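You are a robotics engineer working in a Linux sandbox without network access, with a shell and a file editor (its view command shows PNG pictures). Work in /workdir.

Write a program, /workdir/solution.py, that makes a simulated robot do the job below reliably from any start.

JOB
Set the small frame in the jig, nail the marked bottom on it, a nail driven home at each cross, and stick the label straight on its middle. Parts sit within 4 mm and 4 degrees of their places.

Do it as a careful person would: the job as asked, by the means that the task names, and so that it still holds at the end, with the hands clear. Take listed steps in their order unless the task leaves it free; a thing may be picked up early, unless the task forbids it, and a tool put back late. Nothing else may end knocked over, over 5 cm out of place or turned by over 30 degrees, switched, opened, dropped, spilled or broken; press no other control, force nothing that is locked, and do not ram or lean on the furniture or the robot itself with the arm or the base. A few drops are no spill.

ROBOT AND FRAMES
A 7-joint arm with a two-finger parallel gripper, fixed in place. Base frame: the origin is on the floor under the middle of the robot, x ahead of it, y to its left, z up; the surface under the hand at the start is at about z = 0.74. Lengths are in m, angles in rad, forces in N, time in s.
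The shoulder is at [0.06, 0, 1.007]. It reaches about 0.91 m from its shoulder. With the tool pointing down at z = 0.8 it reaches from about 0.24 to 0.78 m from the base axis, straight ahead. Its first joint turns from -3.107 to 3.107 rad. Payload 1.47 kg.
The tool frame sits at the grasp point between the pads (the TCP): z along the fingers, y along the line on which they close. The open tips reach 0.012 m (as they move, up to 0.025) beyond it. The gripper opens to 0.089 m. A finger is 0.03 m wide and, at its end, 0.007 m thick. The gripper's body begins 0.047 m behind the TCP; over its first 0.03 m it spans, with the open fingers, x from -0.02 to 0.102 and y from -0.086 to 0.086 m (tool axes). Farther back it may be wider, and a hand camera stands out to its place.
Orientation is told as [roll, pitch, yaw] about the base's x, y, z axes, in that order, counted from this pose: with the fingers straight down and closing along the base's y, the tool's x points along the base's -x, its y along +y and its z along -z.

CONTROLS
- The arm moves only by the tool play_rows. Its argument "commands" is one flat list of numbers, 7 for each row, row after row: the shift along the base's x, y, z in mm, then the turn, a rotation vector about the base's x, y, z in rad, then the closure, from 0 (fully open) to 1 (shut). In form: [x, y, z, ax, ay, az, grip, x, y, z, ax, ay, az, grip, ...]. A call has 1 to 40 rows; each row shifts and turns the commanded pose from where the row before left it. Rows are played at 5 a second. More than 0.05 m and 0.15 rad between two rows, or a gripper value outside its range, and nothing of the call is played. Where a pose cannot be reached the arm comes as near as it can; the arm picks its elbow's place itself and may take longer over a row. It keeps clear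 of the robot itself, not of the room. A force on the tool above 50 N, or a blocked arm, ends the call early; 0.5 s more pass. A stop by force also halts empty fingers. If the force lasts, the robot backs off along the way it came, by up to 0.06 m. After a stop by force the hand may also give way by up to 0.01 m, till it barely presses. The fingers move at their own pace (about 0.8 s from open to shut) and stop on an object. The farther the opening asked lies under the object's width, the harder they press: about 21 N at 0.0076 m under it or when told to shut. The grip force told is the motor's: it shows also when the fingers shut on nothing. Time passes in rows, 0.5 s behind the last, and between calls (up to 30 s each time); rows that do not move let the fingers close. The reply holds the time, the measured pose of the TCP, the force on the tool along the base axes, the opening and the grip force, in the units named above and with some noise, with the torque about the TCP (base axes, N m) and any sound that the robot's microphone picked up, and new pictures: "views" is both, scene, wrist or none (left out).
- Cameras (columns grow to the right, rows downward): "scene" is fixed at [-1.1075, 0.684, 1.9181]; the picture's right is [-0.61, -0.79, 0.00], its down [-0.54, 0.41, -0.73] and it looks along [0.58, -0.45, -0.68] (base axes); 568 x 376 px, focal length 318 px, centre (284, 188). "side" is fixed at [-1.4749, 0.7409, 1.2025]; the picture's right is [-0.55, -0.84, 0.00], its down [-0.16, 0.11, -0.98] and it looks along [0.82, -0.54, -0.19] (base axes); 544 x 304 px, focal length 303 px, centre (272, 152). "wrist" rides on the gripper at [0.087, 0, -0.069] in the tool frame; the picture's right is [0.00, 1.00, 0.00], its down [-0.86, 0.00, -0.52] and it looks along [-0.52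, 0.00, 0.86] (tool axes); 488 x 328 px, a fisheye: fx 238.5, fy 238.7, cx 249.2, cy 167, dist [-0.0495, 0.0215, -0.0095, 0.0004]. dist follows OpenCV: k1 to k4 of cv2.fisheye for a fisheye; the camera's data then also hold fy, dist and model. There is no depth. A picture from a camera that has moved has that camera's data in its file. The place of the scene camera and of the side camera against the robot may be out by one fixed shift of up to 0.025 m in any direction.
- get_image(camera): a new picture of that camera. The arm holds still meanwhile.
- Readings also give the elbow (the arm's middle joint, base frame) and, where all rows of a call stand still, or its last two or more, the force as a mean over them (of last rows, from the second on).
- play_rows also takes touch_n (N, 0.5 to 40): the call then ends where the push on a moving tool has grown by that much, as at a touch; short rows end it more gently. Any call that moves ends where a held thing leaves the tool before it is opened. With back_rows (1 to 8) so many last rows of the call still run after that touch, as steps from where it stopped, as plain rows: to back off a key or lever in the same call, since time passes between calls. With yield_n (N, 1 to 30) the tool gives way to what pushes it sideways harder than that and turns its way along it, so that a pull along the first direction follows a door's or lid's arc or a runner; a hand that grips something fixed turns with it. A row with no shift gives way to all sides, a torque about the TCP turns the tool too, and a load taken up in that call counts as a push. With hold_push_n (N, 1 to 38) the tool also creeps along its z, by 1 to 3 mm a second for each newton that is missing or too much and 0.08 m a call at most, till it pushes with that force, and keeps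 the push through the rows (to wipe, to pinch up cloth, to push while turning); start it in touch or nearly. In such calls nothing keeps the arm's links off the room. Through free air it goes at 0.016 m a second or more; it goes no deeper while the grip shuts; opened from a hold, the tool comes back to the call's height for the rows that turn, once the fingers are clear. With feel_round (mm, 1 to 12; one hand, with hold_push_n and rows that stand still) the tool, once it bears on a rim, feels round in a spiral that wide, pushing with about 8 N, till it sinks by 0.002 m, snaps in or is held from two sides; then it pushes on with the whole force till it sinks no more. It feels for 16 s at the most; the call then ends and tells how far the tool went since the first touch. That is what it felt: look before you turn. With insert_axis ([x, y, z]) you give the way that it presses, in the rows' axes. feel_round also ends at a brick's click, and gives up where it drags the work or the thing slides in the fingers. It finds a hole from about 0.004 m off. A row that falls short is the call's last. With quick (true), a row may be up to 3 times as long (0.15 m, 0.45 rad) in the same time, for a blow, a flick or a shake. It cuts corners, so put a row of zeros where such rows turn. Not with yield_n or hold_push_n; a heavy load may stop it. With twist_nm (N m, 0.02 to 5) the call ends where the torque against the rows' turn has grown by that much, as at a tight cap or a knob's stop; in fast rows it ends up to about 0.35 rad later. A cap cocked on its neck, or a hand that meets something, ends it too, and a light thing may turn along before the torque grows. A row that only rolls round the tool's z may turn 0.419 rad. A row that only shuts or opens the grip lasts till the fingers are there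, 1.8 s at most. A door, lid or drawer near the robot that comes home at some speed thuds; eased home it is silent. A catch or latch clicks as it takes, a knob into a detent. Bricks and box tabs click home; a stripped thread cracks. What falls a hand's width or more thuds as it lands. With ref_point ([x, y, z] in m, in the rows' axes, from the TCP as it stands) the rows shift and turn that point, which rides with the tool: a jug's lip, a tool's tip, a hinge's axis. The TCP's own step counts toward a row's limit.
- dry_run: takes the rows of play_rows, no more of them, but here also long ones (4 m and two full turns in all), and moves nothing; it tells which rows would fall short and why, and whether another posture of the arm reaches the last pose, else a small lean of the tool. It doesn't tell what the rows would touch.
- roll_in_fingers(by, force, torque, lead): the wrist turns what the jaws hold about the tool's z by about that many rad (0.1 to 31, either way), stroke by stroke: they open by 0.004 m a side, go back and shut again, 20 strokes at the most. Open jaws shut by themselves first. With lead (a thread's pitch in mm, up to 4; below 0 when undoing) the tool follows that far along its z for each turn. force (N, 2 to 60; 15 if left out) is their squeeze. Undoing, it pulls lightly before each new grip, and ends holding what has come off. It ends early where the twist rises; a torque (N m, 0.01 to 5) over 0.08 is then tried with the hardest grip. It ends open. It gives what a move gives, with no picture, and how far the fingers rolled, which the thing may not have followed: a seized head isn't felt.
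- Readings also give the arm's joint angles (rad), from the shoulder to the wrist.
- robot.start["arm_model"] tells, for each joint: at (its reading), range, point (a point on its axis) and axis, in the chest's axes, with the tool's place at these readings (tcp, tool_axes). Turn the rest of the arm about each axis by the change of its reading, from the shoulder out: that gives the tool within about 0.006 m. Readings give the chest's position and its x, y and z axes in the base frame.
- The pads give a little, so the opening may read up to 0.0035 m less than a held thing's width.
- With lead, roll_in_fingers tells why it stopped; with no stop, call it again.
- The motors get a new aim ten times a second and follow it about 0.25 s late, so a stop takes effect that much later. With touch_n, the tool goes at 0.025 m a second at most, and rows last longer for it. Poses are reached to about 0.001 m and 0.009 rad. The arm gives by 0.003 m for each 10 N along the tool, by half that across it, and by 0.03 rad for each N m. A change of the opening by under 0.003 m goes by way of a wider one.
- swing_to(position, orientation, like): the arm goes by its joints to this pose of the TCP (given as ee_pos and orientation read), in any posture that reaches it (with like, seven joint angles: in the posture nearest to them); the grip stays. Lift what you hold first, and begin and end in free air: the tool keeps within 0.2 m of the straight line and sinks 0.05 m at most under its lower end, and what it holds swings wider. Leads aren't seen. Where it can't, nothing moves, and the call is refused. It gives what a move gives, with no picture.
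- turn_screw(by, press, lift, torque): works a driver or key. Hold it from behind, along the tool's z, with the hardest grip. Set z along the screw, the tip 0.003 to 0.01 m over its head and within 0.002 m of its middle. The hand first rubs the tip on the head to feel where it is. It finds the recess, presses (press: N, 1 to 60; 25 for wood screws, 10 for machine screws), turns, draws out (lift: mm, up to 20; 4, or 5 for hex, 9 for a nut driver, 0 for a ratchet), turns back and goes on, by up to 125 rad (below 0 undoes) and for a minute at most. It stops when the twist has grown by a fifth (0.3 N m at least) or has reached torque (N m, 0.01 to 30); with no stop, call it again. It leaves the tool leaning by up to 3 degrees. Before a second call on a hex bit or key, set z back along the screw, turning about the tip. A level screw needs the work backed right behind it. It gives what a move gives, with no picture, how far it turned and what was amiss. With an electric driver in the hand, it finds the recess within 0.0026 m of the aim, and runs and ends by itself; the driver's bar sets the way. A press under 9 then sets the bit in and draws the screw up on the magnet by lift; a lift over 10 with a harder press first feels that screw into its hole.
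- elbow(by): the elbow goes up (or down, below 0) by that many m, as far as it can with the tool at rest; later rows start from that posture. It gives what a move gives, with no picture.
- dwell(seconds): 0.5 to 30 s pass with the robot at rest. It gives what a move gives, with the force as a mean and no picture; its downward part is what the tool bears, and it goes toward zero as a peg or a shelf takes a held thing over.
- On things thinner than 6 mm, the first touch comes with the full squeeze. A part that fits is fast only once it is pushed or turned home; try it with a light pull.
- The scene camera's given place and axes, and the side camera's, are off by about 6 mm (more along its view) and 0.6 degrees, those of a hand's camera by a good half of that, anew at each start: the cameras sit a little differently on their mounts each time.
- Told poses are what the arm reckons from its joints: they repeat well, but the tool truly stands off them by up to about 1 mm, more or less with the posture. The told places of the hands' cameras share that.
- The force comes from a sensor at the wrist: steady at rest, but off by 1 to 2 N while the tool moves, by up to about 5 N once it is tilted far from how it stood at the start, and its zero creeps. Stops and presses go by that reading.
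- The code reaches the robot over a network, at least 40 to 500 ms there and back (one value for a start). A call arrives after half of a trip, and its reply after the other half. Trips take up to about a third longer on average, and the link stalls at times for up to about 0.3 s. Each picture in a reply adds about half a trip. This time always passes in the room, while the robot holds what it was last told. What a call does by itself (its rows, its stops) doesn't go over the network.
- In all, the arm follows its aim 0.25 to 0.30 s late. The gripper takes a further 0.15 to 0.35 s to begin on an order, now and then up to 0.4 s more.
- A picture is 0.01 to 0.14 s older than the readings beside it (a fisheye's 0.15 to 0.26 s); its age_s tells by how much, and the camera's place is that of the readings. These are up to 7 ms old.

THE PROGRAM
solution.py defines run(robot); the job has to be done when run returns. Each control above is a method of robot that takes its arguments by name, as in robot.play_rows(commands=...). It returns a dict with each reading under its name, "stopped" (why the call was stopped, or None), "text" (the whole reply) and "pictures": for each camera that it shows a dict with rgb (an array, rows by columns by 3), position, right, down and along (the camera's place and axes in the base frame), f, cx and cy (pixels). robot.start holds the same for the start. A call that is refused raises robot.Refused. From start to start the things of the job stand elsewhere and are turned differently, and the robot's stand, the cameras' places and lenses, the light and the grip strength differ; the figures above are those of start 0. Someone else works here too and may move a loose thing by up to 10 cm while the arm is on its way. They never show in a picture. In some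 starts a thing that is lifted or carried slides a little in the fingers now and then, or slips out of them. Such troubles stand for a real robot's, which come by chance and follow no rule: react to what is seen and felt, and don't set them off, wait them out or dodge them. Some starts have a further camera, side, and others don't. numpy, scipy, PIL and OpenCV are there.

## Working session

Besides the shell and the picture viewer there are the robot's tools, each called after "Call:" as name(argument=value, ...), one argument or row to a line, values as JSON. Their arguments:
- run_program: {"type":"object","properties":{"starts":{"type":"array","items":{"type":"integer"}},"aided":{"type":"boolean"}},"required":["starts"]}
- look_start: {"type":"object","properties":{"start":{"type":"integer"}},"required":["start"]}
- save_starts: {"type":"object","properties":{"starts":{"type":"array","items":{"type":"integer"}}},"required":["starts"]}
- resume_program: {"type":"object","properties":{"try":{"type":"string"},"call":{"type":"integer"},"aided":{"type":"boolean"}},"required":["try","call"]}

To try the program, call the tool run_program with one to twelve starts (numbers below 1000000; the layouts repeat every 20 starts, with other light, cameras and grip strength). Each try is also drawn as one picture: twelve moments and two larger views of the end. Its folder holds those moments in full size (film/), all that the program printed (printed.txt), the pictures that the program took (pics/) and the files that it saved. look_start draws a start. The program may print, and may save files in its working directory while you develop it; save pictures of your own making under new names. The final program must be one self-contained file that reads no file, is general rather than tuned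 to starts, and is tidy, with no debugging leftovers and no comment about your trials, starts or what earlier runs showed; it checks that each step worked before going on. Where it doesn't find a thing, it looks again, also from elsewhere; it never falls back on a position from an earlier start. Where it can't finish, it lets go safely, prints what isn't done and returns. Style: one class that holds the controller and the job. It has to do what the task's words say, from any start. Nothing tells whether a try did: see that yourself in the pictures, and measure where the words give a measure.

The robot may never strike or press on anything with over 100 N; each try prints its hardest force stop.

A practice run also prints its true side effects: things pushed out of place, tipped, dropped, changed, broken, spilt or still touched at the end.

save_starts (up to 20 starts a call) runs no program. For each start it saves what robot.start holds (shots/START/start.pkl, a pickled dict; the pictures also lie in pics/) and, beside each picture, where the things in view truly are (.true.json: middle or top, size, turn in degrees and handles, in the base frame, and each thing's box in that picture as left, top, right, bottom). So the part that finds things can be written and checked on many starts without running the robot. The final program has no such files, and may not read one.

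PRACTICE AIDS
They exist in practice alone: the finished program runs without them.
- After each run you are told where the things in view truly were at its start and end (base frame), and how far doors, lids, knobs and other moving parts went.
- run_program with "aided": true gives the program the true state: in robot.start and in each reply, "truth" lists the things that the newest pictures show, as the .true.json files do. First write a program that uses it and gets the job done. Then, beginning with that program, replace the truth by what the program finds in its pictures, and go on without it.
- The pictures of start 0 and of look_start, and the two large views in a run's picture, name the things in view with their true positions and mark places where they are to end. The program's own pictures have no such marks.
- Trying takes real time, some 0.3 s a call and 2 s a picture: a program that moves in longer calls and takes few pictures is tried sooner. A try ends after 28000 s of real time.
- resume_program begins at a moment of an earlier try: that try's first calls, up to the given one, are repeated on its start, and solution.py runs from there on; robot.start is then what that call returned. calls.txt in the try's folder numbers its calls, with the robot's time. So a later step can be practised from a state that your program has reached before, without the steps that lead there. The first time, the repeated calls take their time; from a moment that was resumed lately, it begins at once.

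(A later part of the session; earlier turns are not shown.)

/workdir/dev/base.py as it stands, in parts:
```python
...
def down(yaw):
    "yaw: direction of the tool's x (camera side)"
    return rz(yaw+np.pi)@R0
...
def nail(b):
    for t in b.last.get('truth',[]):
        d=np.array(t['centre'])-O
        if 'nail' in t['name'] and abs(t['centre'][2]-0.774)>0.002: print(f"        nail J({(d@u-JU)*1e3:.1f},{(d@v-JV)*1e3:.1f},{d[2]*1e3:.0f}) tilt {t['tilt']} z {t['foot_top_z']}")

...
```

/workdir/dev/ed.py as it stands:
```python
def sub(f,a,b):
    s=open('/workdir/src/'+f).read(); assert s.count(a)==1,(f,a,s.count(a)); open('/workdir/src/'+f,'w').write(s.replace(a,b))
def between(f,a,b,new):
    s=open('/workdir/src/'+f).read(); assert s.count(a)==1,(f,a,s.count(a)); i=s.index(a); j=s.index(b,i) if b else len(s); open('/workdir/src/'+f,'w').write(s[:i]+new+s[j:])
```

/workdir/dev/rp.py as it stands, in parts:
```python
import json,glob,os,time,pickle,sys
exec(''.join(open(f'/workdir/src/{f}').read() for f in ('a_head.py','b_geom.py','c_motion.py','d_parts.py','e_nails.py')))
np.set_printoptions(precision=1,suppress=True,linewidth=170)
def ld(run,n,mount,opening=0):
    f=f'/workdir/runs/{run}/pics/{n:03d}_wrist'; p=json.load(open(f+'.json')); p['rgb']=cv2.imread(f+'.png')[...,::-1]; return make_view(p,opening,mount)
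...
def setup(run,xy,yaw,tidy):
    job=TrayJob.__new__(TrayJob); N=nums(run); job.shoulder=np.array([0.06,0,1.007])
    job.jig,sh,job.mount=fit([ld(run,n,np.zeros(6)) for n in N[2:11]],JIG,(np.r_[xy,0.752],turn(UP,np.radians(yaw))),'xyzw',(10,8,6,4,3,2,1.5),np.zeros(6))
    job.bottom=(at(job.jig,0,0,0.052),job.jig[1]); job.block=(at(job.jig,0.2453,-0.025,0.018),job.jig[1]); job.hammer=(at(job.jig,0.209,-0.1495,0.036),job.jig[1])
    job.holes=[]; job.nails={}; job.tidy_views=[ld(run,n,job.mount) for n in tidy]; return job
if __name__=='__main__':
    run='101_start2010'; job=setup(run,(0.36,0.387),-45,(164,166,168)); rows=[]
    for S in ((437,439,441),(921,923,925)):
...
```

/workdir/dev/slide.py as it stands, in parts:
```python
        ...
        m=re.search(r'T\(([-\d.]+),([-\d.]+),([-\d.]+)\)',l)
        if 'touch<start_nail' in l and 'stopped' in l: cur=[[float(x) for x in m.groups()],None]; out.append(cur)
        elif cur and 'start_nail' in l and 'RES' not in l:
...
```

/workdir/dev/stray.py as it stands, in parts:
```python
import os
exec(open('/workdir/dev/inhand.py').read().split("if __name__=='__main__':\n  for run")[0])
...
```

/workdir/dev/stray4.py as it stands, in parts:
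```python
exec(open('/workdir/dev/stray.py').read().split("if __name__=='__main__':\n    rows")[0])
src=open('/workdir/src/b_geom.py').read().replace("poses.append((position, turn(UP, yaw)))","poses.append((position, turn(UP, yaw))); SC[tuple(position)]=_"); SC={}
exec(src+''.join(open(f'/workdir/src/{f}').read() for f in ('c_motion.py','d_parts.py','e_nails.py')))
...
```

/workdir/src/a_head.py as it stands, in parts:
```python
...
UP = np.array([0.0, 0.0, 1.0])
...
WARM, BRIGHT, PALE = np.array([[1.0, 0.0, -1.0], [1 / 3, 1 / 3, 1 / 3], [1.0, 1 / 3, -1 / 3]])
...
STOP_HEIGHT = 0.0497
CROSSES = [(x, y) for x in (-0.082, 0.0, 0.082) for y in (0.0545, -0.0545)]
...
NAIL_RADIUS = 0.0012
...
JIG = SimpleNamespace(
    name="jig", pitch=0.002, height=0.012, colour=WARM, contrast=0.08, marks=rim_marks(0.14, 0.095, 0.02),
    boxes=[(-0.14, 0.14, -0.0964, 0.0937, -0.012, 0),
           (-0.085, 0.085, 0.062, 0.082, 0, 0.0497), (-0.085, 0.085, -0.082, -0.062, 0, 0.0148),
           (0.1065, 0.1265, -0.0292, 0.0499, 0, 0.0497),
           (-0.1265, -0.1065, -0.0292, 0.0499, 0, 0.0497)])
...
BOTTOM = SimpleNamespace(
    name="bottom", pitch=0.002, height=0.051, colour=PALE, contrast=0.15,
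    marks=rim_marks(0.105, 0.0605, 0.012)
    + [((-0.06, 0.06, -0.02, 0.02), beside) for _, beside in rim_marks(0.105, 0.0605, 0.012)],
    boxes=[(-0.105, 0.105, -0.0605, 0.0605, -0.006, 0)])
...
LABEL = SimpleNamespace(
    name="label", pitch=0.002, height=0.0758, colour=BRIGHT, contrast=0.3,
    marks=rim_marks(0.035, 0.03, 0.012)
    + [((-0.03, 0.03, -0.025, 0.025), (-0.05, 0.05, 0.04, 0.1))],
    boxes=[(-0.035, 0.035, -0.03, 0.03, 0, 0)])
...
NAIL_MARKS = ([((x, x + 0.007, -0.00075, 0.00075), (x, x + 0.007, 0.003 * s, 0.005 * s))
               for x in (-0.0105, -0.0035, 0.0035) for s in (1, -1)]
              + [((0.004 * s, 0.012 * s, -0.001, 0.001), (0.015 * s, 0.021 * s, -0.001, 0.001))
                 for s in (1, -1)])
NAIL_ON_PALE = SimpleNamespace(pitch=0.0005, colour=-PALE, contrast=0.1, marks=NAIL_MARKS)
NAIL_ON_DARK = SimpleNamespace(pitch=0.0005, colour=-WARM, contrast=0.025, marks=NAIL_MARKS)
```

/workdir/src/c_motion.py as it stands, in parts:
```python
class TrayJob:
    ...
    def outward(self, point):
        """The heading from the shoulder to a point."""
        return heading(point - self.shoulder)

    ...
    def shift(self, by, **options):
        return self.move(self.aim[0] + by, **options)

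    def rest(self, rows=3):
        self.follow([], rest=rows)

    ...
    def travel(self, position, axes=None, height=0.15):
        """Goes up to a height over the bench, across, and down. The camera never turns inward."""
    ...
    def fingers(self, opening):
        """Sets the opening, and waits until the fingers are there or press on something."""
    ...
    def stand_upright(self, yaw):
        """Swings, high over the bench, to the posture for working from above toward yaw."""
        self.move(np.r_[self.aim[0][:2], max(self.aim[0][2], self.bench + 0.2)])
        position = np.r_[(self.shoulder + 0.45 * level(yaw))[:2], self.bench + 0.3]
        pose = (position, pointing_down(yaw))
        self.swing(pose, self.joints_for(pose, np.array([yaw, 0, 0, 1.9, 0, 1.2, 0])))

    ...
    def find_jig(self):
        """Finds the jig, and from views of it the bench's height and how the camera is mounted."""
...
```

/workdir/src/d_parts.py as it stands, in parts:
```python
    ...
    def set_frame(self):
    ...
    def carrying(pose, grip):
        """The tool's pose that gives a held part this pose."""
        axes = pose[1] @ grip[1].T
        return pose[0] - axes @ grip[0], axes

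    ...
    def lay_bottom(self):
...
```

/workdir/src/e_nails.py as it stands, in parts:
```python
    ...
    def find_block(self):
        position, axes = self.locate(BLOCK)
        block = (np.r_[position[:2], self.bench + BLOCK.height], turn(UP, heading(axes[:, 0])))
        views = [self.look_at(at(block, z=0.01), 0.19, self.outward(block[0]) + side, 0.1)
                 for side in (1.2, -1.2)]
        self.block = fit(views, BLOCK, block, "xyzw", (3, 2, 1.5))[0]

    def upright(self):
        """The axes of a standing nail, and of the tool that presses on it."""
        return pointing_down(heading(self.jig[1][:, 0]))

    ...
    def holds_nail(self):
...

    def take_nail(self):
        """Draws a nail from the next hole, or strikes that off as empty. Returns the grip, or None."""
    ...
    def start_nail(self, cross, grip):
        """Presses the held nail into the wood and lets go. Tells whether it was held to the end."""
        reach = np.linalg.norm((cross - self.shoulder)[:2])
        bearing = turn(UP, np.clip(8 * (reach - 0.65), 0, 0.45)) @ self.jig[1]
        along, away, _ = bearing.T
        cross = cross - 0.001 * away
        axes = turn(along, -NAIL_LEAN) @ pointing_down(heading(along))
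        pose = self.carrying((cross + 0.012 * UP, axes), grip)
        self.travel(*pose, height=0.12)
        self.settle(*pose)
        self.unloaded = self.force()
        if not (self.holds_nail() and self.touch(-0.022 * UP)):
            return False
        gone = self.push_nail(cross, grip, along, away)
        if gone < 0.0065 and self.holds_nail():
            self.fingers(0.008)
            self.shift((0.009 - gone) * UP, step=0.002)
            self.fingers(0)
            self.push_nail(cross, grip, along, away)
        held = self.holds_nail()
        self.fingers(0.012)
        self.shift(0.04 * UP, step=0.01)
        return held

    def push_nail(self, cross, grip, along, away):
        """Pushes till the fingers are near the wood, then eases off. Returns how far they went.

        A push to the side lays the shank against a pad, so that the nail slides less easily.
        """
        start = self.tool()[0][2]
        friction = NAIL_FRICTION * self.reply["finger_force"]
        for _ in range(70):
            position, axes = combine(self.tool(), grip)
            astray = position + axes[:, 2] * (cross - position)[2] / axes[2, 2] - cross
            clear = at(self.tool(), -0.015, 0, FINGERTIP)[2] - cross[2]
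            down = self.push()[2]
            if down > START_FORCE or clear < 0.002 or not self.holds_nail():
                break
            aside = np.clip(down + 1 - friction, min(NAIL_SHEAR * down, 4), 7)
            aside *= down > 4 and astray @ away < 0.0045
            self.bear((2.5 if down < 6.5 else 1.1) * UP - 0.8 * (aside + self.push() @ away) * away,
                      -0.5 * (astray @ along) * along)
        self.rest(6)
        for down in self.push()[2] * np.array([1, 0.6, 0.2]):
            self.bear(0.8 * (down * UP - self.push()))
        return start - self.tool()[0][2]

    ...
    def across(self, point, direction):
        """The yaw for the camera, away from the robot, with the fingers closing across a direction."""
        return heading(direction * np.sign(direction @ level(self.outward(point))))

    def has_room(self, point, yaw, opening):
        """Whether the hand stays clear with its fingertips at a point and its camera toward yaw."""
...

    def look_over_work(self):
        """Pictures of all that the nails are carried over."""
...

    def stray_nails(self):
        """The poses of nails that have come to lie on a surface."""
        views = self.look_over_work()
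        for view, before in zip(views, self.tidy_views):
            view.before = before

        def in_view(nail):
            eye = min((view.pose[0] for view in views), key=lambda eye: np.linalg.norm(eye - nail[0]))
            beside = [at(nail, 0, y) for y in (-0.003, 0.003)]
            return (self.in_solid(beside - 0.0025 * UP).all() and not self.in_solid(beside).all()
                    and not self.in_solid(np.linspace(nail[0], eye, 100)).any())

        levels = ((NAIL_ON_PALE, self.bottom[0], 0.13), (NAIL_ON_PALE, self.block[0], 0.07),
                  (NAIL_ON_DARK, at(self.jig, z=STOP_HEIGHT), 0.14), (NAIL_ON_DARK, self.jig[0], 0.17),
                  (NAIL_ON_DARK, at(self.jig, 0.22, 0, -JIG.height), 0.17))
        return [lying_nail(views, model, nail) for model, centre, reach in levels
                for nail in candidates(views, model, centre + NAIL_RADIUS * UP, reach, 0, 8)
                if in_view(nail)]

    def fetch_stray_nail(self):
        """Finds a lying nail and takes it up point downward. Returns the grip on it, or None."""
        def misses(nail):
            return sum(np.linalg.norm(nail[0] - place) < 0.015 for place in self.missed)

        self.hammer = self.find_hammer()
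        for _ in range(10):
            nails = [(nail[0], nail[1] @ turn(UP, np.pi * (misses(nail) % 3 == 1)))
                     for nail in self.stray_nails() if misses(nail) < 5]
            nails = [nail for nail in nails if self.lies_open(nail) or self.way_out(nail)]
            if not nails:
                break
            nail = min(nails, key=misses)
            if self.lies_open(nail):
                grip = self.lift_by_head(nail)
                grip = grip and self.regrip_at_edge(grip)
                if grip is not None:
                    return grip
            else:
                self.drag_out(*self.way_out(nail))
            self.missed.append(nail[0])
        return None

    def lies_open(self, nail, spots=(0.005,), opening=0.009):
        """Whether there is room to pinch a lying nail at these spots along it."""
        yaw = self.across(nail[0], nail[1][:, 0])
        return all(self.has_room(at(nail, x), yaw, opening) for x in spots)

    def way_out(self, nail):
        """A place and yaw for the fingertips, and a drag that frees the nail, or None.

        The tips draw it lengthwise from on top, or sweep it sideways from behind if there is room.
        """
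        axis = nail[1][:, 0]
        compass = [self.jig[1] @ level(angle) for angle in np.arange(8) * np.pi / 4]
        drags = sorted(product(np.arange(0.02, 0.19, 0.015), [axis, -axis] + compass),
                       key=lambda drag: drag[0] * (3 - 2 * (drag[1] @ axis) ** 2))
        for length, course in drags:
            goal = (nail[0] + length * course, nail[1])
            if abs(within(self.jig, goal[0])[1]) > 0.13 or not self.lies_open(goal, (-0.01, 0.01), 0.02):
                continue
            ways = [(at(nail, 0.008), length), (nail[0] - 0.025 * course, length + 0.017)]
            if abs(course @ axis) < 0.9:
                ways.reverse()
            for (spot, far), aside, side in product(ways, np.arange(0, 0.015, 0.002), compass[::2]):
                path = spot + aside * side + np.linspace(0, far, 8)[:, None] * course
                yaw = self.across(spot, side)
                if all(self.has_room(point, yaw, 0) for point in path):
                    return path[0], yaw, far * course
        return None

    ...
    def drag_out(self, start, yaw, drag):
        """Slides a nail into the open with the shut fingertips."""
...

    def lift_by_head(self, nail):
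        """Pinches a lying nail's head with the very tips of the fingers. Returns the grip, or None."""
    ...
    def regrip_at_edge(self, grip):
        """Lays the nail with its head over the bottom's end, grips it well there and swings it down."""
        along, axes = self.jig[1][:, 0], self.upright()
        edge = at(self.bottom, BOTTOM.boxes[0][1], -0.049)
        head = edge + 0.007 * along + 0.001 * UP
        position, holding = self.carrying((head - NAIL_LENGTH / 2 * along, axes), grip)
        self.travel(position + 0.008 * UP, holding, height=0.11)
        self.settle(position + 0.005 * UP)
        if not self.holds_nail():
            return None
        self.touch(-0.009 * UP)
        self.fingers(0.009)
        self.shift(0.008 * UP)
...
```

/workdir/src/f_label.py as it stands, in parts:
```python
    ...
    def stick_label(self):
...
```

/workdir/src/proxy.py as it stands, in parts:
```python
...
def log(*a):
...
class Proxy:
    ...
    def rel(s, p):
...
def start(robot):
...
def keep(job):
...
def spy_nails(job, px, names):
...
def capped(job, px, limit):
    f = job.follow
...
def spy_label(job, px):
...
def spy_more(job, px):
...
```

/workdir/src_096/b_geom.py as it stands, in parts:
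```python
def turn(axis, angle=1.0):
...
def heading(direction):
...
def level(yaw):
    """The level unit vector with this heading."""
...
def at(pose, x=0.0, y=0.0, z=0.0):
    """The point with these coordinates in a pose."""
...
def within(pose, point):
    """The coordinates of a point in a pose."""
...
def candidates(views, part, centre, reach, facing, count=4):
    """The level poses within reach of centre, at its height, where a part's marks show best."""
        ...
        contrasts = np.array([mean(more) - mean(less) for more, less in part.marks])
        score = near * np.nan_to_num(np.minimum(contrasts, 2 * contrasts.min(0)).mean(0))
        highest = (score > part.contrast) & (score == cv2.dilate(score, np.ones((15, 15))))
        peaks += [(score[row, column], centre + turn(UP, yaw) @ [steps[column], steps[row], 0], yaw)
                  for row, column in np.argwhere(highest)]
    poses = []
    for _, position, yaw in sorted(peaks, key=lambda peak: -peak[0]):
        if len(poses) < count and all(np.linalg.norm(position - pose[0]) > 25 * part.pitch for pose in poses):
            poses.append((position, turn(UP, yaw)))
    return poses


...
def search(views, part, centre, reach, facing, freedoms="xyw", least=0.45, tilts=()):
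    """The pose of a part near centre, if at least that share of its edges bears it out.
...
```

View /workdir/dev/o.png

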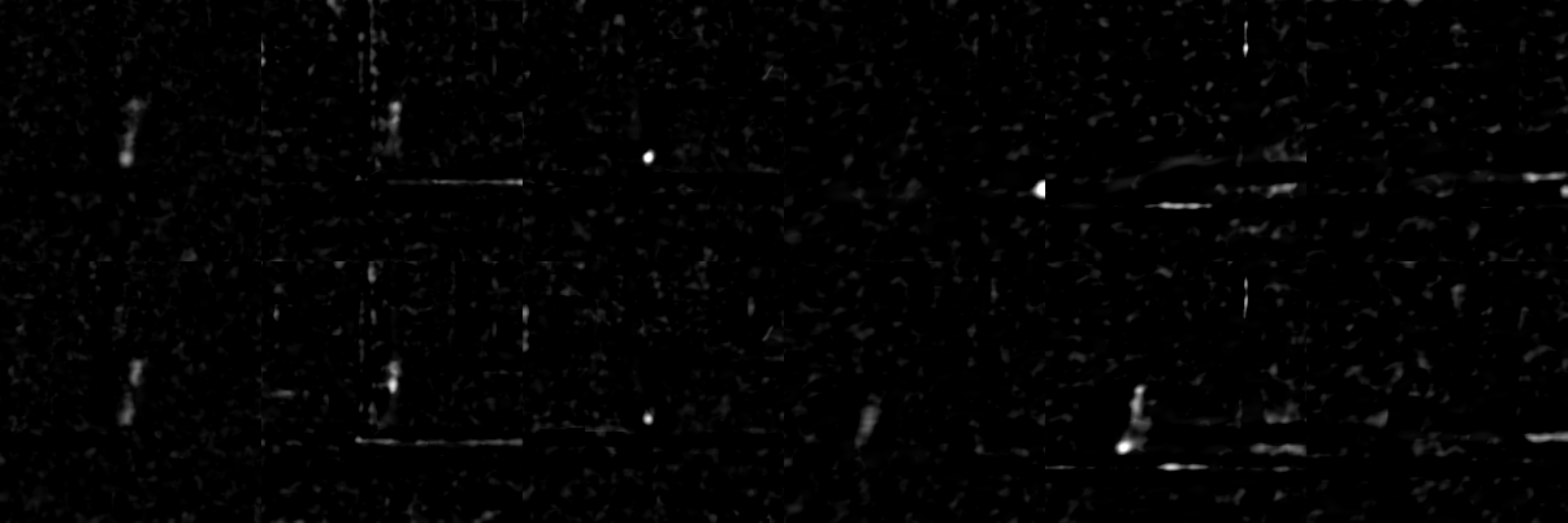

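```bash
cd /workdir; cat > dev/rp2.py <<'E'
exec(open('/workdir/dev/rp.py').read().split("if __name__")[0])
src=open('/workdir/src/b_geom.py').read().replace("poses.append((position, turn(UP, yaw)))","poses.append((position, turn(UP, yaw))); SC[tuple(position)]=_"); SC={}; exec(src)
run='101_start2010'; job=setup(run,(0.36,0.387),-45,(164,166,168))
for S in ((437,439,441),(462,464,467),(534,536,538),(921,923,925)):
    views=[ld(run,n,job.mount) for n in S]
    for v,b in zip(views,job.tidy_views): v.before=b
    for name,col in (('warm',-WARM),('mix',-WARM-0.5*BRIGHT),('mix1',-WARM-BRIGHT)):
        m=SimpleNamespace(pitch=0.0005,colour=col,contrast=0.008,marks=NAIL_MARKS); out=''
        for u in (0.2,-0.13)[:1+(S[0]>900)]:
            for n in candidates(views,m,at(job.jig,u,0,-0.012+NAIL_RADIUS),0.14,0,8):
                p=within(job.jig,n[0])*1e3
                if abs(p[0])>141 or abs(p[1])>97: out+=f" ({p[0]:.0f},{p[1]:.0f}){SC[tuple(n[0])]:.3f}"
        print(S[0],name,out[:150])
E
time python3 dev/rp2.py
```

```text
437 warm  (150,-79)0.031 (294,-23)0.013 (295,-2)0.011 (150,-96)0.010 (149,-51)0.010 (202,123)0.010 (174,-136)0.010 (145,17)0.009
437 mix  (151,-77)0.045 (179,119)0.033 (165,122)0.031 (265,114)0.023 (278,114)0.022 (251,113)0.019 (145,127)0.019 (190,40)0.017
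437 mix1  (178,120)0.062 (151,-76)0.059 (165,122)0.058 (261,113)0.042 (278,114)0.039 (190,40)0.037 (146,126)0.035 (202,-100)0.035
462 warm  (149,-85)0.032 (215,-138)0.014 (197,129)0.011 (293,-4)0.011 (158,121)0.010 (187,119)0.009 (206,120)0.009
462 mix  (166,122)0.076 (178,120)0.075 (279,114)0.059 (150,-80)0.056 (283,40)0.055 (298,40)0.051 (143,127)0.050 (261,113)0.050
462 mix1  (178,120)0.138 (284,40)0.135 (166,122)0.129 (299,40)0.125 (278,114)0.113 (262,113)0.103 (150,125)0.090 (242,114)0.083
534 warm  (149,-86)0.025 (298,-3)0.011 (179,136)0.011 (294,-22)0.011 (195,-139)0.010 (154,129)0.009 (289,-75)0.009
534 mix  (151,-75)0.037 (293,-99)0.027 (204,-99)0.016 (235,-75)0.014 (231,-136)0.013 (145,-90)0.012
534 mix1  (291,-99)0.050 (152,-73)0.037 (201,-100)0.035 (301,-74)0.022 (136,-99)0.020 (279,-99)0.020
921 warm  (149,-83)0.031 (247,17)0.015 (237,123)0.012 (217,-106)0.010 (294,-22)0.010 (294,-4)0.010 (318,-25)0.010 (-178,-83)0.025 (-260,34)0.023 (-243,70)0.016
921 mix  (208,119)0.089 (222,121)0.087 (302,40)0.054 (235,123)0.054 (327,40)0.048 (182,115)0.044 (151,-76)0.043 (277,113)0.041 (-177,-83)0.064
921 mix1  (225,122)0.171 (208,119)0.169 (242,125)0.123 (299,40)0.116 (326,40)0.104 (311,40)0.103 (276,113)0.079 (182,115)0.077 (-177,-83)0.097
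real	0m13.614s
user	0m14.630s
sys	0m0.755s
```

```bash
cd /workdir; python3 - <<'E'
import re
for s in range(1030,1042):
    L=open(f'runs/097_start{s}/log.txt').read().split('\n'); out=[]; cur=[]; g=0
    for l in L+['']:
        if 'push_nail<' in l or ('start_nail<' in l and cur):
            m=re.search(r'T\(([-\d.]+),([-\d.]+),([-\d.]+)\) F\(([-\d.]+),([-\d.]+),([-\d.]+)\) w([\d.]+) g(\d+)',l)
            if 'push_nail<' in l: cur.append([float(x) for x in m.groups()]); g=m[8]
            elif cur and cur[-1] is not None: cur.append(None)
        if l.startswith('RES start_nail') and cur:
            t=''; seg=[]
            for c in cur:
                if c is None:
                    if seg: t+=f"{max(x[5] for x in seg):.0f}N/{seg[0][2]-seg[-1][2]:.0f}+"; seg=[]
                else: seg.append(c)
            out.append(t[:-1]); cur=[]
    first=[float(x) for x in re.findall(r'RES   press_on \[([\d.]+)',"\n".join(L))]
    print(s,'g'+str(g),' '.join(out),'| stick-out',[round(f-first[-1],1) for f in first[:-1]])
E
grep -m1 -A45 "start_nail<stand" runs/097_start1031/log.txt | cut -c1-140 | sed 's/<start_nail//; s/<stand_nail//' | awk 'NR%2==1'
```

```text
1030 g25 16N/12 16N/10 16N/12 15N/9 16N/11 16N/12 | stick-out [18.9, 19.4, 19.4, 19.8, 19.3, 18.9]
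1031 g25 14N/11 16N/12 16N/12 15N/12 14N/13 14N/12 | stick-out [19.8, 20.1, 20.0, 20.4, 19.2, 19.8]
1032 g24 16N/10 17N/11 17N/10 17N/9 16N/7 17N/11 | stick-out [20.0, 19.4, 19.5, 20.5, 20.1, 19.5]
1033 g25 17N/8 16N/5+16N/3 17N/5+16N/6 17N/10 17N/6+16N/4 16N/10 | stick-out [20.0, 18.3, 18.0, 18.5, 18.2, 19.1]
1034 g25 15N/12 15N/12 16N/13 16N/13 16N/13 15N/12 | stick-out [20.2, 19.1, 19.7, 20.2, 20.0, 19.5]
1035 g22 16N/13 16N/11 16N/11 15N/12 16N/13 16N/12 | stick-out [19.9, 20.2, 20.0, 19.8, 20.2, 20.0]
1036 g25 15N/11 16N/10 15N/11 14N/10 14N/11 14N/10 | stick-out [20.1, 19.9, 19.9, 20.1, 20.1, 19.9]
1037 g24 16N/11 14N/12 15N/12 15N/9 14N/12 14N/12 | stick-out [19.3, 19.0, 20.1, 20.1, 19.0, 18.9]
1038 g24 17N/6+14N/1 17N/5+17N/4 16N/4+17N/3 17N/4+18N/3 17N/5+17N/3 17N/5+17N/5 | stick-out [18.9, 18.1, 18.3, 18.1, 18.5, 18.0]
1039 g25 16N/12 16N/11 16N/11 15N/12 16N/12 17N/8 | stick-out [19.9, 19.6, 20.0, 19.5, 20.1, 20.1]
1040 g24 17N/6+16N/5 17N/5+16N/6 16N/9 17N/10 17N/5+16N/6 | stick-out [18.2, 18.3, 19.4, 20.1, 17.9]
1041 g25 17N/11 17N/12 16N/10 16N/10 17N/11 17N/10 | stick-out [19.4, 18.7, 19.1, 18.7, 19.1, 19.0]
136 start_nail t231 T(-79.4,53.2,855.3) F(0.1,0.2,0.3) w3.2 g25
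138 touch t236 T(-79.2,53.6,845.1) F(0.3,-0.1,0.5) w3.2 g25 q[ 0.24  0.4   0.3   1.89 -0.44  1.06  2.35] stopped in row 13: the f
140 push_nail t238 T(-79.2,52.9,844.6) F(0.4,-0.2,2.2) w3.2 g25
142 push_nail t240 T(-79.1,53.4,844.8) F(0.1,-0.3,7.2) w3.2 g23
144 push_nail t243 T(-79.1,53.7,844.7) F(0.2,-0.5,8.9) w3.2 g25
146 push_nail t245 T(-79.1,54.4,844.7) F(-0.4,-1.6,9.3) w3.2 g25
148 push_nail t248 T(-79.0,54.6,844.6) F(-0.3,-1.5,10.7) w3.2 g24
150 push_nail t250 T(-78.9,55.2,843.5) F(-0.5,-1.3,9.9) w3.2 g25
152 push_nail t253 T(-78.8,55.8,843.1) F(-0.2,-2.6,11.2) w3.2 g25
154 push_nail t255 T(-78.7,56.3,842.2) F(-0.1,-3.6,13.1) w3.2 g25
156 push_nail t258 T(-78.7,56.4,841.9) F(-0.2,-2.4,12.9) w3.2 g25
158 push_nail t260 T(-78.6,56.3,840.5) F(-0.3,-3.5,12.0) w3.2 g25
160 push_nail t263 T(-78.7,55.8,838.8) F(-0.2,-2.8,12.2) w3.2 g25
162 push_nail t265 T(-78.6,56.2,838.1) F(0.1,-3.8,12.5) w3.2 g25
164 push_nail t268 T(-78.6,56.2,837.0) F(0.4,-4.1,13.4) w3.2 g25
166 push_nail t270 T(-78.9,56.4,835.6) F(0.1,-4.0,13.4) w3.2 g25
168 push_nail t272 T(-78.8,56.2,835.3) F(-0.2,-2.5,12.6) w3.2 g25
170 push_nail t275 T(-78.8,56.3,833.8) F(0.3,-4.2,13.9) w3.2 g25
172 push_nail t278 T(-78.9,56.0,833.4) F(-0.4,-0.6,12.5) w3.2 g24
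174 push_nail t280 T(-78.9,55.9,833.3) F(-0.7,0.1,4.7) w3.2 g25
176 start_nail t283 T(-78.9,55.4,833.5) F(0.2,0.2,0.3) w12.0 g0
178 stand_nail<nail_bottom t286 T(-78.2,56.3,871.2) F(0.1,0.1,0.2) w12.0 g0 n(-83.1,55.1,812.0)t2z0.799
179 take_nail t286 T(-78.2,56.3,871.2) F(0.1,0.1,0.2) w12.0 g0 n(-83.1,55.1,812.0)t2z0.799
```

```bash
cd /workdir; python3 - <<'E'
exec(open('/workdir/dev/ed.py').read())
sub('a_head.py','contrast=0.025, marks=NAIL_MARKS','contrast=0.018, marks=NAIL_MARKS')
sub('e_nails.py','''                  (NAIL_ON_DARK, at(self.jig, 0.22, 0, -JIG.height), 0.17))''','''                  (NAIL_ON_DARK, at(self.jig, 0.2, 0, -JIG.height), 0.17),
                  (NAIL_ON_DARK, at(self.jig, -0.05, 0, -JIG.height), 0.17))''')
sub('e_nails.py','reach, 0, 8)','reach, 0, 12)')
between('e_nails.py','''        if gone < 0.0065 and self.holds_nail():''','''    def push_nail(''','''        self.fingers(0.008)
        self.shift(max(0.009 - gone, 0.004) * UP, step=0.002)
        self.fingers(0)
        if gone < 0.0065 and self.holds_nail():
            self.push_nail(cross, grip, along, away)
        stands = self.holds_nail()
        self.fingers(0.012)
        self.shift(0.04 * UP, step=0.01)
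        return stands

''')
sub('e_nails.py','''Presses the held nail into the wood and lets go. Tells whether it was held to the end.''','''Presses the held nail into the wood. Tells whether a second pinch finds it standing.''')
sub('e_nails.py','''return heading(direction * np.sign(direction @ level(self.outward(point))))''','''return heading(direction * np.sign(direction @ level(self.outward(point) - 0.5)))''')
between('e_nails.py','''            nail = min(nails, key=misses)''','''    def lies_open(''','''            nail = min(nails, key=misses)
            try:
                if self.lies_open(nail):
                    grip = self.lift_by_head(nail)
                    grip = grip and self.regrip_at_edge(grip)
                    if grip is not None:
                        return grip
                else:
                    self.drag_out(*self.way_out(nail))
            except RuntimeError:
                self.stand_upright(self.outward(nail[0]))
            self.missed.append(nail[0])
        return None

''')
sub('e_nails.py','''        """Lays the nail with its head over the bottom's end, grips it well there and swings it down."""
        along, axes = self.jig[1][:, 0], self.upright()
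        edge = at(self.bottom, BOTTOM.boxes[0][1], -0.049)
''','''        """Lays the nail with its head over an end stop's edge, grips it well and swings it down."""
        along, axes = self.jig[1][:, 0], self.upright()
        edge = np.r_[at(self.jig, JIG.boxes[3][1], 0.01)[:2], self.bottom[0][2] - 0.0023]
''')
sub('e_nails.py','''        compass = [self.jig[1] @ level(angle) for angle in np.arange(8) * np.pi / 4]
        drags = sorted(product(np.arange(0.02, 0.19, 0.015), [axis, -axis] + compass),''','''        compass = [self.jig[1] @ level(angle) for angle in np.arange(16) * np.pi / 8]
        drags = sorted(product(np.arange(0.02, 0.23, 0.015), [axis, -axis] + compass),''')
sub('e_nails.py','compass[::2]','compass[::4]')
sub('e_nails.py','not self.lies_open(goal, (-0.01, 0.01), 0.02):','not self.lies_open(goal, (-0.007, 0.007), 0.015):')
E
cat > dev/rp3.py <<'E'
exec(open('/workdir/dev/rp.py').read().split("if __name__")[0])
def show(job,n):
    t=time.time(); o=job.lies_open(n); w=None if o else job.way_out(n)
    print('   ',within(job.jig,n[0])*1e3+[0,0,752],f'y{np.degrees(heading(job.jig[1].T@n[1][:,0])):.0f}',o,w and (within(job.jig,w[0])[:2]*1e3,round(np.degrees(w[1]-heading(job.jig[1][:,0]))),(w[2]@job.jig[1])[:2]*1e3),f'{time.time()-t:.1f}s')
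if __name__=='__main__':
  for run,xy,tidy,sets in (('101_start2010',(0.36,0.387),(164,166,168),((462,464,467),(921,923,925))),('101_start2007',(0.43,0.458),(152,154,156),((320,322,324),(1207,1209,1211)))):
    job=setup(run,xy,-45,tidy)
    for S in sets:
        job.look_over_work=lambda:[ld(run,n,job.mount) for n in S]; print(run,S)
        for n in job.stray_nails(): show(job,n)
E
time python3 dev/rp3.py
cat > src/t_mix.py <<'E'
def run(robot):
    job, px = start(robot); capped(job, px, 570); spy_more(job, px); spy_label(job, px)
    spy_nails(job, px, ('lift_by_head', 'regrip_at_edge', 'start_nail'))
    d0 = job.drag_out
    def drag(s, d, g):
        d0(s, d, g); log('RES drag 0 0 0 0', f"{px.rel(s)[0]}d{np.degrees(d - heading(job.jig[1][:, 0])):.0f}by{np.round(g @ job.jig[1] * 1e3)[:2].astype(int)}".replace(' ', ','))
    job.drag_out = drag
    rng = np.random.default_rng(int(abs(robot.start['ee_pos'][1]) * 1e6))
    try:
        job.find_jig(); job.set_frame(); job.lay_bottom(); keep(job); log('RES parts', px.n, job.reply['time_s'])
        if heading(job.jig[1][:, 0]) < -1.2:
            job.stick_label(); log('RES LABEL OK'); return
        job.find_block(); job.tidy_views = job.look_over_work()
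        for cross in CROSSES[2:]:
            grip = job.take_nail()
            if grip is None: continue
            job.holes.pop(0)
            spot = at(job.bottom, rng.uniform(-0.05, 0.06), rng.uniform(-0.03, 0.03), 0.015) if cross == CROSSES[2] else at(job.jig, 0.16, rng.uniform(-0.06, 0.02), 0.06)
            job.travel(*job.carrying((spot, job.upright()), grip), height=0.12); job.fingers(0.009); job.rest(3)
            log('RES DROP', px.n)
            grip = job.fetch_stray_nail()
            if grip is not None and job.start_nail(at(job.bottom, *cross), grip): job.nails[cross] = 'standing'
    except (Trouble, TimeUp) as e: log('RES TROUBLE', repr(e))
E
bash build.sh t_mix.py
```

```text
101_start2010 (462, 464, 467)
    [-98.9 -80.8 753.2] y-129 False (array([-103.9,  -87.1]), 90, array([-12.6, -15.5])) 0.0s
    [149.6 -80.8 741.2] y-99 False None 2.8s
101_start2010 (921, 923, 925)
    [-69.5  62.8 802.9] y-3 True None 0.0s
    [-109.5   71.9  753.2] y-168 False (array([-117.3,   80.3]), 90, array([-48.9, -10.3])) 0.1s
    [150.8 -79.2 741.2] y-102 False None 2.9s
    [-178.7  -83.5  741.2] y66 True None 0.0s
101_start2007 (320, 322, 324)
    [ 15.3  55.9 805.2] y0 True None 0.0s
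101_start2007 (1207, 1209, 1211)
    [  3.4  61.7 802.9] y12 True None 0.0s
    [103.4 -71.6 753.2] y-42 False (array([109.4, -78.9]), 90, array([ 14.9, -13.4])) 0.0s
undefined: []
real	0m32.445s
user	0m33.584s
sys	0m1.422s
```

```bash
cd /workdir; python3 - <<'E'
exec(open('/workdir/dev/ed.py').read())
sub('a_head.py','NAIL_ON_DARK = SimpleNamespace(pitch=0.0005, colour=-WARM, contrast=0.018, marks=NAIL_MARKS)','''NAIL_ON_JIG = SimpleNamespace(pitch=0.0005, colour=-WARM, contrast=0.025, marks=NAIL_MARKS)
NAIL_ON_BENCH = SimpleNamespace(pitch=0.0005, colour=-WARM, contrast=0.018, marks=NAIL_MARKS)''')
between('e_nails.py','        levels = ((NAIL_ON_PALE','        return [lying_nail','''        levels = [(NAIL_ON_PALE, self.bottom[0], 0.13), (NAIL_ON_PALE, self.block[0], 0.07),
                  (NAIL_ON_JIG, at(self.jig, z=STOP_HEIGHT), 0.14), (NAIL_ON_JIG, self.jig[0], 0.17)]
        levels += [(NAIL_ON_BENCH, at(self.jig, x, 0, -JIG.height), 0.17) for x in (0.2, -0.05)]
''')
between('e_nails.py','            for (spot, far), aside, side in product(','        return None\n\n    def set_tips','''            for (spot, far), aside, side in product(ways, asides, compass[:9:4]):
                path = spot + aside * side + np.linspace(0, far, 8)[:, None] * course
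                if all(self.has_room(point, heading(side), 0) for point in path):
                    return path[0], heading(side), far * course
''')
sub('e_nails.py','''        for length, course in drags:''','''        asides = sorted(np.linspace(-0.0135, 0.0135, 13), key=abs)
        for length, course in drags:''')
E
python3 dev/rp3.py; sed -i 's/^import os$//' dev/stray.py; sed -i '1s/^/import os\n/' dev/stray.py; python3 dev/stray5.py | cut -c1-130; bash build.sh t_mix.py
```

```text
101_start2010 (462, 464, 467)
    [149.6 -80.8 741.2] y-99 False (array([157.4, -88.7]), 180, array([ 14.1, -14.1])) 0.1s
101_start2010 (921, 923, 925)
    [150.8 -79.2 741.2] y-102 False (array([158.2, -87. ]), 180, array([ 14.1, -14.1])) 0.1s
    [-178.7  -83.5  741.2] y66 True None 0.0s
101_start2007 (320, 322, 324)
    [ 15.3  55.9 805.2] y0 True None 0.0s
101_start2007 (1207, 1209, 1211)
    [  3.4  61.7 802.9] y12 True None 0.0s
1
    [185.5  25.1 741.2] y6 False (array([193.5,  28.2]), 90, array([-14.1,  14.1])) 0.1s
17
    [ 84.2  73.7 753.2] y177 False None 4.0s
    [185.1  25.1 741.2] y6 False (array([193. ,  28.2]), 90, array([-14.1,  14.1])) 0.1s
    [254.  -71.  741.2] y-0 False (array([262. , -77.8]), 90, array([80., -0.])) 0.1s
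    [254.  -71.  741.2] y80 False (array([255.4, -76.6]), 90, array([ -3.5, -19.7])) 0.1s
    [169.    8.  741.2] y138 False (array([163.1,  13.4]), 0, array([19.1, 46.2])) 0.2s
    [157.   27.  741.2] y90 False (array([157.,  35.]), 0, array([14.1, 14.1])) 0.1s
    [133.  -54.  753.2] y20 False (array([140.5, -51.3]), 90, array([18.5, -7.7])) 0.1s
    [133.   10.  753.2] y90 False (array([144.3,  18. ]), 0, array([-0., 80.])) 0.1s
    [146.   -0.  741.2] y90 False (array([157.3,   8. ]), 0, array([24.9, 60.1])) 0.1s
    [ 50.  -88.  753.2] y-0 False (array([ 58. , -99.3]), 90, array([ -7.7, -18.5])) 0.1s
    [178.  -20.  741.2] y88 False (array([167., -12.]), 180, array([ 2.3, 65. ])) 0.1s
    [169.  -29.  741.2] y111 False (array([166.1, -21.5]), 180, array([ -0., -65.])) 0.4s
    [157.   16.  741.2] y54 False (array([161.7,  22.5]), 0, array([13.4, 32.3])) 0.0s
    [176.  -20.  741.2] y87 False (array([165.2, -12. ]), 180, array([ 3.4, 64.9])) 0.1s
    [160.  -23.  741.2] y48 False (array([160., -48.]), 0, array([ -0., 157.])) 2.9s
    [162.  -42.  741.2] y21 False (array([162., -67.]), 0, array([ -0., 172.])) 3.8s
    [166.  -60.  741.2] y-0 False (array([166., -85.]), 180, array([ -0., 127.])) 2.2s
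    [250.  -42.  771.2] y147 True None 0.0s
undefined: []
```

Call:
run_program(
  starts=[2009,2029,2049,2028,2031,2007,2010,2004,2027,2024,2030,2021],
  aided=true,
)

```text
start 2009: the program ran to its end; ended at 348 s after 221 calls; force stops 0; side effects: none; picture: runs/102_start2009/film.png
truly, at the start (base frame, m): small frame middle [0.357, 0.413, 0.763], turned 80.0 degrees; marked bottom middle [0.538, 0.37, 0.788], turned -90.0 degrees; paper label middle [0.542, -0.237, 0.816], turned -76.0 degrees; peen hammer middle [0.328, -0.238, 0.788], turned -90.0 degrees; label feeder middle [0.593, -0.224, 0.777], turned -76.0 degrees; leaflet middle [0.753, 0.108, 0.873], turned -95.0 degrees
truly, at the end (base frame, m): small frame middle [0.479, 0.071, 0.775], turned 90.0 degrees; marked bottom middle [0.479, 0.07, 0.801], turned -90.0 degrees; paper label middle [0.48, 0.072, 0.804], turned -90.0 degrees; leaflet middle [0.753, 0.108, 0.873], turned -95.0 degrees; peen hammer middle [0.328, -0.238, 0.788], turned -90.0 degrees; label feeder middle [0.593, -0.224, 0.777], turned -76.0 degrees

start 2029: the program ran to its end; ended at 348 s after 219 calls; force stops 0; side effects: none; picture: runs/102_start2029/film.png
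truly, at the start (base frame, m): small frame middle [0.357, 0.413, 0.763], turned 80.0 degrees; marked bottom middle [0.538, 0.37, 0.788], turned -90.0 degrees; paper label middle [0.542, -0.237, 0.816], turned -76.0 degrees; peen hammer middle [0.328, -0.238, 0.788], turned -90.0 degrees; label feeder middle [0.593, -0.224, 0.777], turned -76.0 degrees; leaflet middle [0.753, 0.108, 0.873], turned -95.0 degrees
truly, at the end (base frame, m): small frame middle [0.479, 0.071, 0.775], turned 90.0 degrees; marked bottom middle [0.479, 0.071, 0.801], turned -90.0 degrees; paper label middle [0.479, 0.073, 0.804], turned -90.0 degrees; leaflet middle [0.753, 0.108, 0.873], turned -95.0 degrees; peen hammer middle [0.328, -0.238, 0.788], turned -90.0 degrees; label feeder middle [0.593, -0.224, 0.777], turned -76.0 degrees

start 2049: the program ran to its end; ended at 410 s after 214 calls; force stops 0; side effects: none; picture: runs/102_start2049/film.png
truly, at the start (base frame, m): small frame middle [0.357, 0.413, 0.763], turned 80.0 degrees; marked bottom middle [0.538, 0.37, 0.788], turned -90.0 degrees; paper label middle [0.542, -0.237, 0.816], turned -76.0 degrees; label feeder middle [0.593, -0.224, 0.777], turned -76.0 degrees; leaflet middle [0.753, 0.108, 0.873], turned -95.0 degrees; peen hammer middle [0.328, -0.238, 0.788], turned -90.0 degrees
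truly, at the end (base frame, m): small frame middle [0.479, 0.071, 0.775], turned 90.0 degrees; marked bottom middle [0.479, 0.07, 0.801], turned -90.0 degrees; paper label middle [0.479, 0.071, 0.804], turned -90.0 degrees; leaflet middle [0.753, 0.108, 0.873], turned -95.0 degrees; peen hammer middle [0.328, -0.238, 0.788], turned -90.0 degrees; label feeder middle [0.593, -0.224, 0.777], turned -76.0 degrees

start 2028: the program ran to its end; ended at 391 s after 220 calls; force stops 0; side effects: none; picture: runs/102_start2028/film.png
truly, at the start (base frame, m): small frame middle [0.408, 0.472, 0.763], turned -72.0 degrees; marked bottom middle [0.588, 0.42, 0.788], turned -90.0 degrees; paper label middle [0.6, -0.155, 0.816], turned -101.0 degrees; peen hammer middle [0.378, -0.188, 0.788], turned -90.0 degrees; label feeder middle [0.652, -0.165, 0.777], turned -101.0 degrees
truly, at the end (base frame, m): small frame middle [0.529, 0.121, 0.775], turned -90.0 degrees; marked bottom middle [0.529, 0.12, 0.801], turned -90.0 degrees; paper label middle [0.529, 0.121, 0.804], turned -90.0 degrees; peen hammer middle [0.378, -0.188, 0.788], turned -90.0 degrees; leaflet middle [0.806, 0.239, 0.873], turned -86.0 degrees; label feeder middle [0.652, -0.165, 0.777], turned -101.0 degrees

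start 2031: the program ran to its end; ended at 378 s after 216 calls; force stops 0; side effects: none; picture: runs/102_start2031/film.png
truly, at the start (base frame, m): small frame middle [0.352, 0.428, 0.763], turned 68.0 degrees; marked bottom middle [0.538, 0.42, 0.788], turned -90.0 degrees; paper label middle [0.599, -0.175, 0.816], turned -117.0 degrees; peen hammer middle [0.328, -0.188, 0.788], turned -90.0 degrees; label feeder middle [0.646, -0.199, 0.777], turned -117.0 degrees
truly, at the end (base frame, m): small frame middle [0.479, 0.121, 0.775], turned 90.0 degrees; marked bottom middle [0.479, 0.121, 0.801], turned -90.0 degrees; paper label middle [0.479, 0.121, 0.804], turned -90.0 degrees; leaflet middle [0.741, 0.219, 0.873], turned -85.0 degrees; peen hammer middle [0.328, -0.188, 0.788], turned -90.0 degrees; label feeder middle [0.645, -0.199, 0.777], turned -117.0 degrees

start 2007: the program ran to its end; ended at 571 s after 350 calls; force stops 0; side effects: none; picture: runs/102_start2007/film.png
truly, at the start (base frame, m): small frame middle [0.088, 0.655, 0.763], turned 138.0 degrees; marked bottom middle [0.26, 0.713, 0.788], turned -45.0 degrees; paper label middle [0.698, 0.315, 0.816], turned -78.0 degrees; peen hammer middle [0.542, 0.134, 0.788], turned -45.0 degrees
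truly, at the end (base frame, m): small frame middle [0.43, 0.459, 0.775], turned 135.0 degrees; marked bottom middle [0.43, 0.458, 0.801], turned -45.0 degrees; wire nail middle [0.571, 0.253, 0.774], turned -45.0 degrees; wire nail middle [0.601, 0.223, 0.774], turned -45.0 degrees; wire nail middle [0.643, 0.353, 0.741], turned -55.0 degrees; paper label middle [0.698, 0.315, 0.816], turned -78.0 degrees; peen hammer middle [0.542, 0.134, 0.788], turned -45.0 degrees; label feeder middle [0.749, 0.326, 0.777], turned -78.0 degrees

start 2010: the program ran to its end; ended at 256 s after 143 calls; force stops 0; side effects: none; picture: runs/102_start2010/film.png
truly, at the start (base frame, m): small frame middle [0.067, 0.519, 0.763], turned -46.0 degrees; marked bottom middle [0.19, 0.642, 0.788], turned -45.0 degrees; paper label middle [0.668, 0.294, 0.816], turned -50.0 degrees; peen hammer middle [0.471, 0.063, 0.788], turned -45.0 degrees; leaflet middle [0.563, 0.608, 0.873], turned -46.0 degrees; label feeder middle [0.708, 0.329, 0.777], turned -50.0 degrees
truly, at the end (base frame, m): small frame middle [0.322, 0.412, 0.8], turned -46.0 degrees; marked bottom middle [0.19, 0.642, 0.788], turned -45.0 degrees; wire nail middle [0.558, 0.181, 0.774], turned -45.0 degrees; paper label middle [0.668, 0.294, 0.816], turned -50.0 degrees; peen hammer middle [0.471, 0.063, 0.788], turned -45.0 degrees; leaflet middle [0.563, 0.608, 0.873], turned -46.0 degrees; label feeder middle [0.708, 0.329, 0.777], turned -50.0 degrees

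start 2004: the program ran to its end; ended at 570 s after 337 calls; force stops 0; side effects: none; picture: runs/102_start2004/film.png
truly, at the start (base frame, m): small frame middle [0.164, 0.59, 0.763], turned -37.0 degrees; marked bottom middle [0.296, 0.677, 0.788], turned -45.0 degrees; paper label middle [0.731, 0.302, 0.816], turned -61.0 degrees
truly, at the end (base frame, m): small frame middle [0.466, 0.424, 0.775], turned -45.0 degrees; marked bottom middle [0.467, 0.423, 0.801], turned -45.0 degrees; wire nail middle [0.577, 0.247, 0.774], turned -45.0 degrees; wire nail middle [0.505, 0.461, 0.811], turned -175.0 degrees; wire nail middle [0.556, 0.345, 0.803], turned 46.0 degrees; paper label middle [0.731, 0.302, 0.816], turned -61.0 degrees; peen hammer middle [0.577, 0.099, 0.788], turned -45.0 degrees; label feeder middle [0.778, 0.327, 0.777], turned -61.0 degrees; leaflet middle [0.65, 0.673, 0.873], turned -51.0 degrees

start 2027: the program ran to its end; ended at 579 s after 305 calls; force stops 0; side effects: none; picture: runs/102_start2027/film.png
truly, at the start (base frame, m): small frame middle [0.088, 0.655, 0.763], turned 138.0 degrees; marked bottom middle [0.26, 0.713, 0.788], turned -45.0 degrees; paper label middle [0.698, 0.315, 0.816], turned -78.0 degrees; peen hammer middle [0.542, 0.134, 0.788], turned -45.0 degrees
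truly, at the end (base frame, m): small frame middle [0.43, 0.459, 0.775], turned 135.0 degrees; marked bottom middle [0.432, 0.458, 0.801], turned -45.0 degrees; wire nail middle [0.468, 0.497, 0.811], turned -6.0 degrees; paper label middle [0.698, 0.315, 0.816], turned -78.0 degrees; peen hammer middle [0.542, 0.134, 0.788], turned -45.0 degrees; label feeder middle [0.749, 0.326, 0.777], turned -78.0 degrees; leaflet middle [0.583, 0.72, 0.873], turned -57.0 degrees

start 2024: the program ran to its end; ended at 571 s after 306 calls; force stops 0; side effects: nj nail4 is still touched; picture: runs/102_start2024/film.png
truly, at the start (base frame, m): small frame middle [0.164, 0.59, 0.763], turned -37.0 degrees; marked bottom middle [0.296, 0.677, 0.788], turned -45.0 degrees; paper label middle [0.731, 0.302, 0.816], turned -61.0 degrees; peen hammer middle [0.577, 0.099, 0.788], turned -45.0 degrees
truly, at the end (base frame, m): small frame middle [0.466, 0.424, 0.775], turned -45.0 degrees; marked bottom middle [0.467, 0.422, 0.801], turned -45.0 degrees; wire nail middle [0.577, 0.247, 0.774], turned -45.0 degrees; wire nail middle [0.606, 0.217, 0.774], turned -45.0 degrees; wire nail middle [0.636, 0.188, 0.774], turned -45.0 degrees; wire nail middle [0.517, 0.238, 0.741], turned -42.0 degrees; paper label middle [0.731, 0.302, 0.816], turned -61.0 degrees; peen hammer middle [0.577, 0.099, 0.788], turned -45.0 degrees; label feeder middle [0.778, 0.327, 0.777], turned -61.0 degrees

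start 2030: the program ran to its end; ended at 573 s after 348 calls; force stops 0; side effects: none; picture: runs/102_start2030/film.png
truly, at the start (base frame, m): small frame middle [0.067, 0.519, 0.763], turned -46.0 degrees; marked bottom middle [0.19, 0.642, 0.788], turned -45.0 degrees; paper label middle [0.668, 0.294, 0.816], turned -50.0 degrees; peen hammer middle [0.471, 0.063, 0.788], turned -45.0 degrees
truly, at the end (base frame, m): small frame middle [0.36, 0.388, 0.775], turned -45.0 degrees; marked bottom middle [0.36, 0.388, 0.801], turned -45.0 degrees; wire nail middle [0.5, 0.182, 0.774], turned -45.0 degrees; wire nail middle [0.53, 0.152, 0.774], turned -45.0 degrees; wire nail middle [0.549, 0.189, 0.771], turned -105.0 degrees; paper label middle [0.668, 0.294, 0.816], turned -50.0 degrees; peen hammer middle [0.471, 0.063, 0.788], turned -45.0 degrees; leaflet middle [0.563, 0.608, 0.873], turned -46.0 degrees; label feeder middle [0.708, 0.329, 0.777], turned -50.0 degrees

start 2021: the program ran to its end; ended at 536 s after 295 calls; force stops 0; side effects: nj nail4 is still touched; picture: runs/102_start2021/film.png
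truly, at the start (base frame, m): small frame middle [0.13, 0.555, 0.763], turned 138.0 degrees; marked bottom middle [0.26, 0.713, 0.788], turned -45.0 degrees; paper label middle [0.773, 0.341, 0.816], turned -23.0 degrees; peen hammer middle [0.542, 0.134, 0.788], turned -45.0 degrees
truly, at the end (base frame, m): small frame middle [0.43, 0.459, 0.775], turned 135.0 degrees; marked bottom middle [0.431, 0.458, 0.801], turned -45.0 degrees; wire nail middle [0.541, 0.283, 0.774], turned -45.0 degrees; wire nail middle [0.571, 0.253, 0.774], turned -45.0 degrees; wire nail middle [0.468, 0.496, 0.811], turned 43.0 degrees; wire nail middle [0.391, 0.426, 0.841], turned 43.0 degrees; paper label middle [0.773, 0.341, 0.816], turned -23.0 degrees; peen hammer middle [0.542, 0.134, 0.788], turned -45.0 degrees; leaflet middle [0.522, 0.746, 0.873], turned -53.0 degrees; label feeder middle [0.793, 0.39, 0.777], turned -23.0 degrees
```

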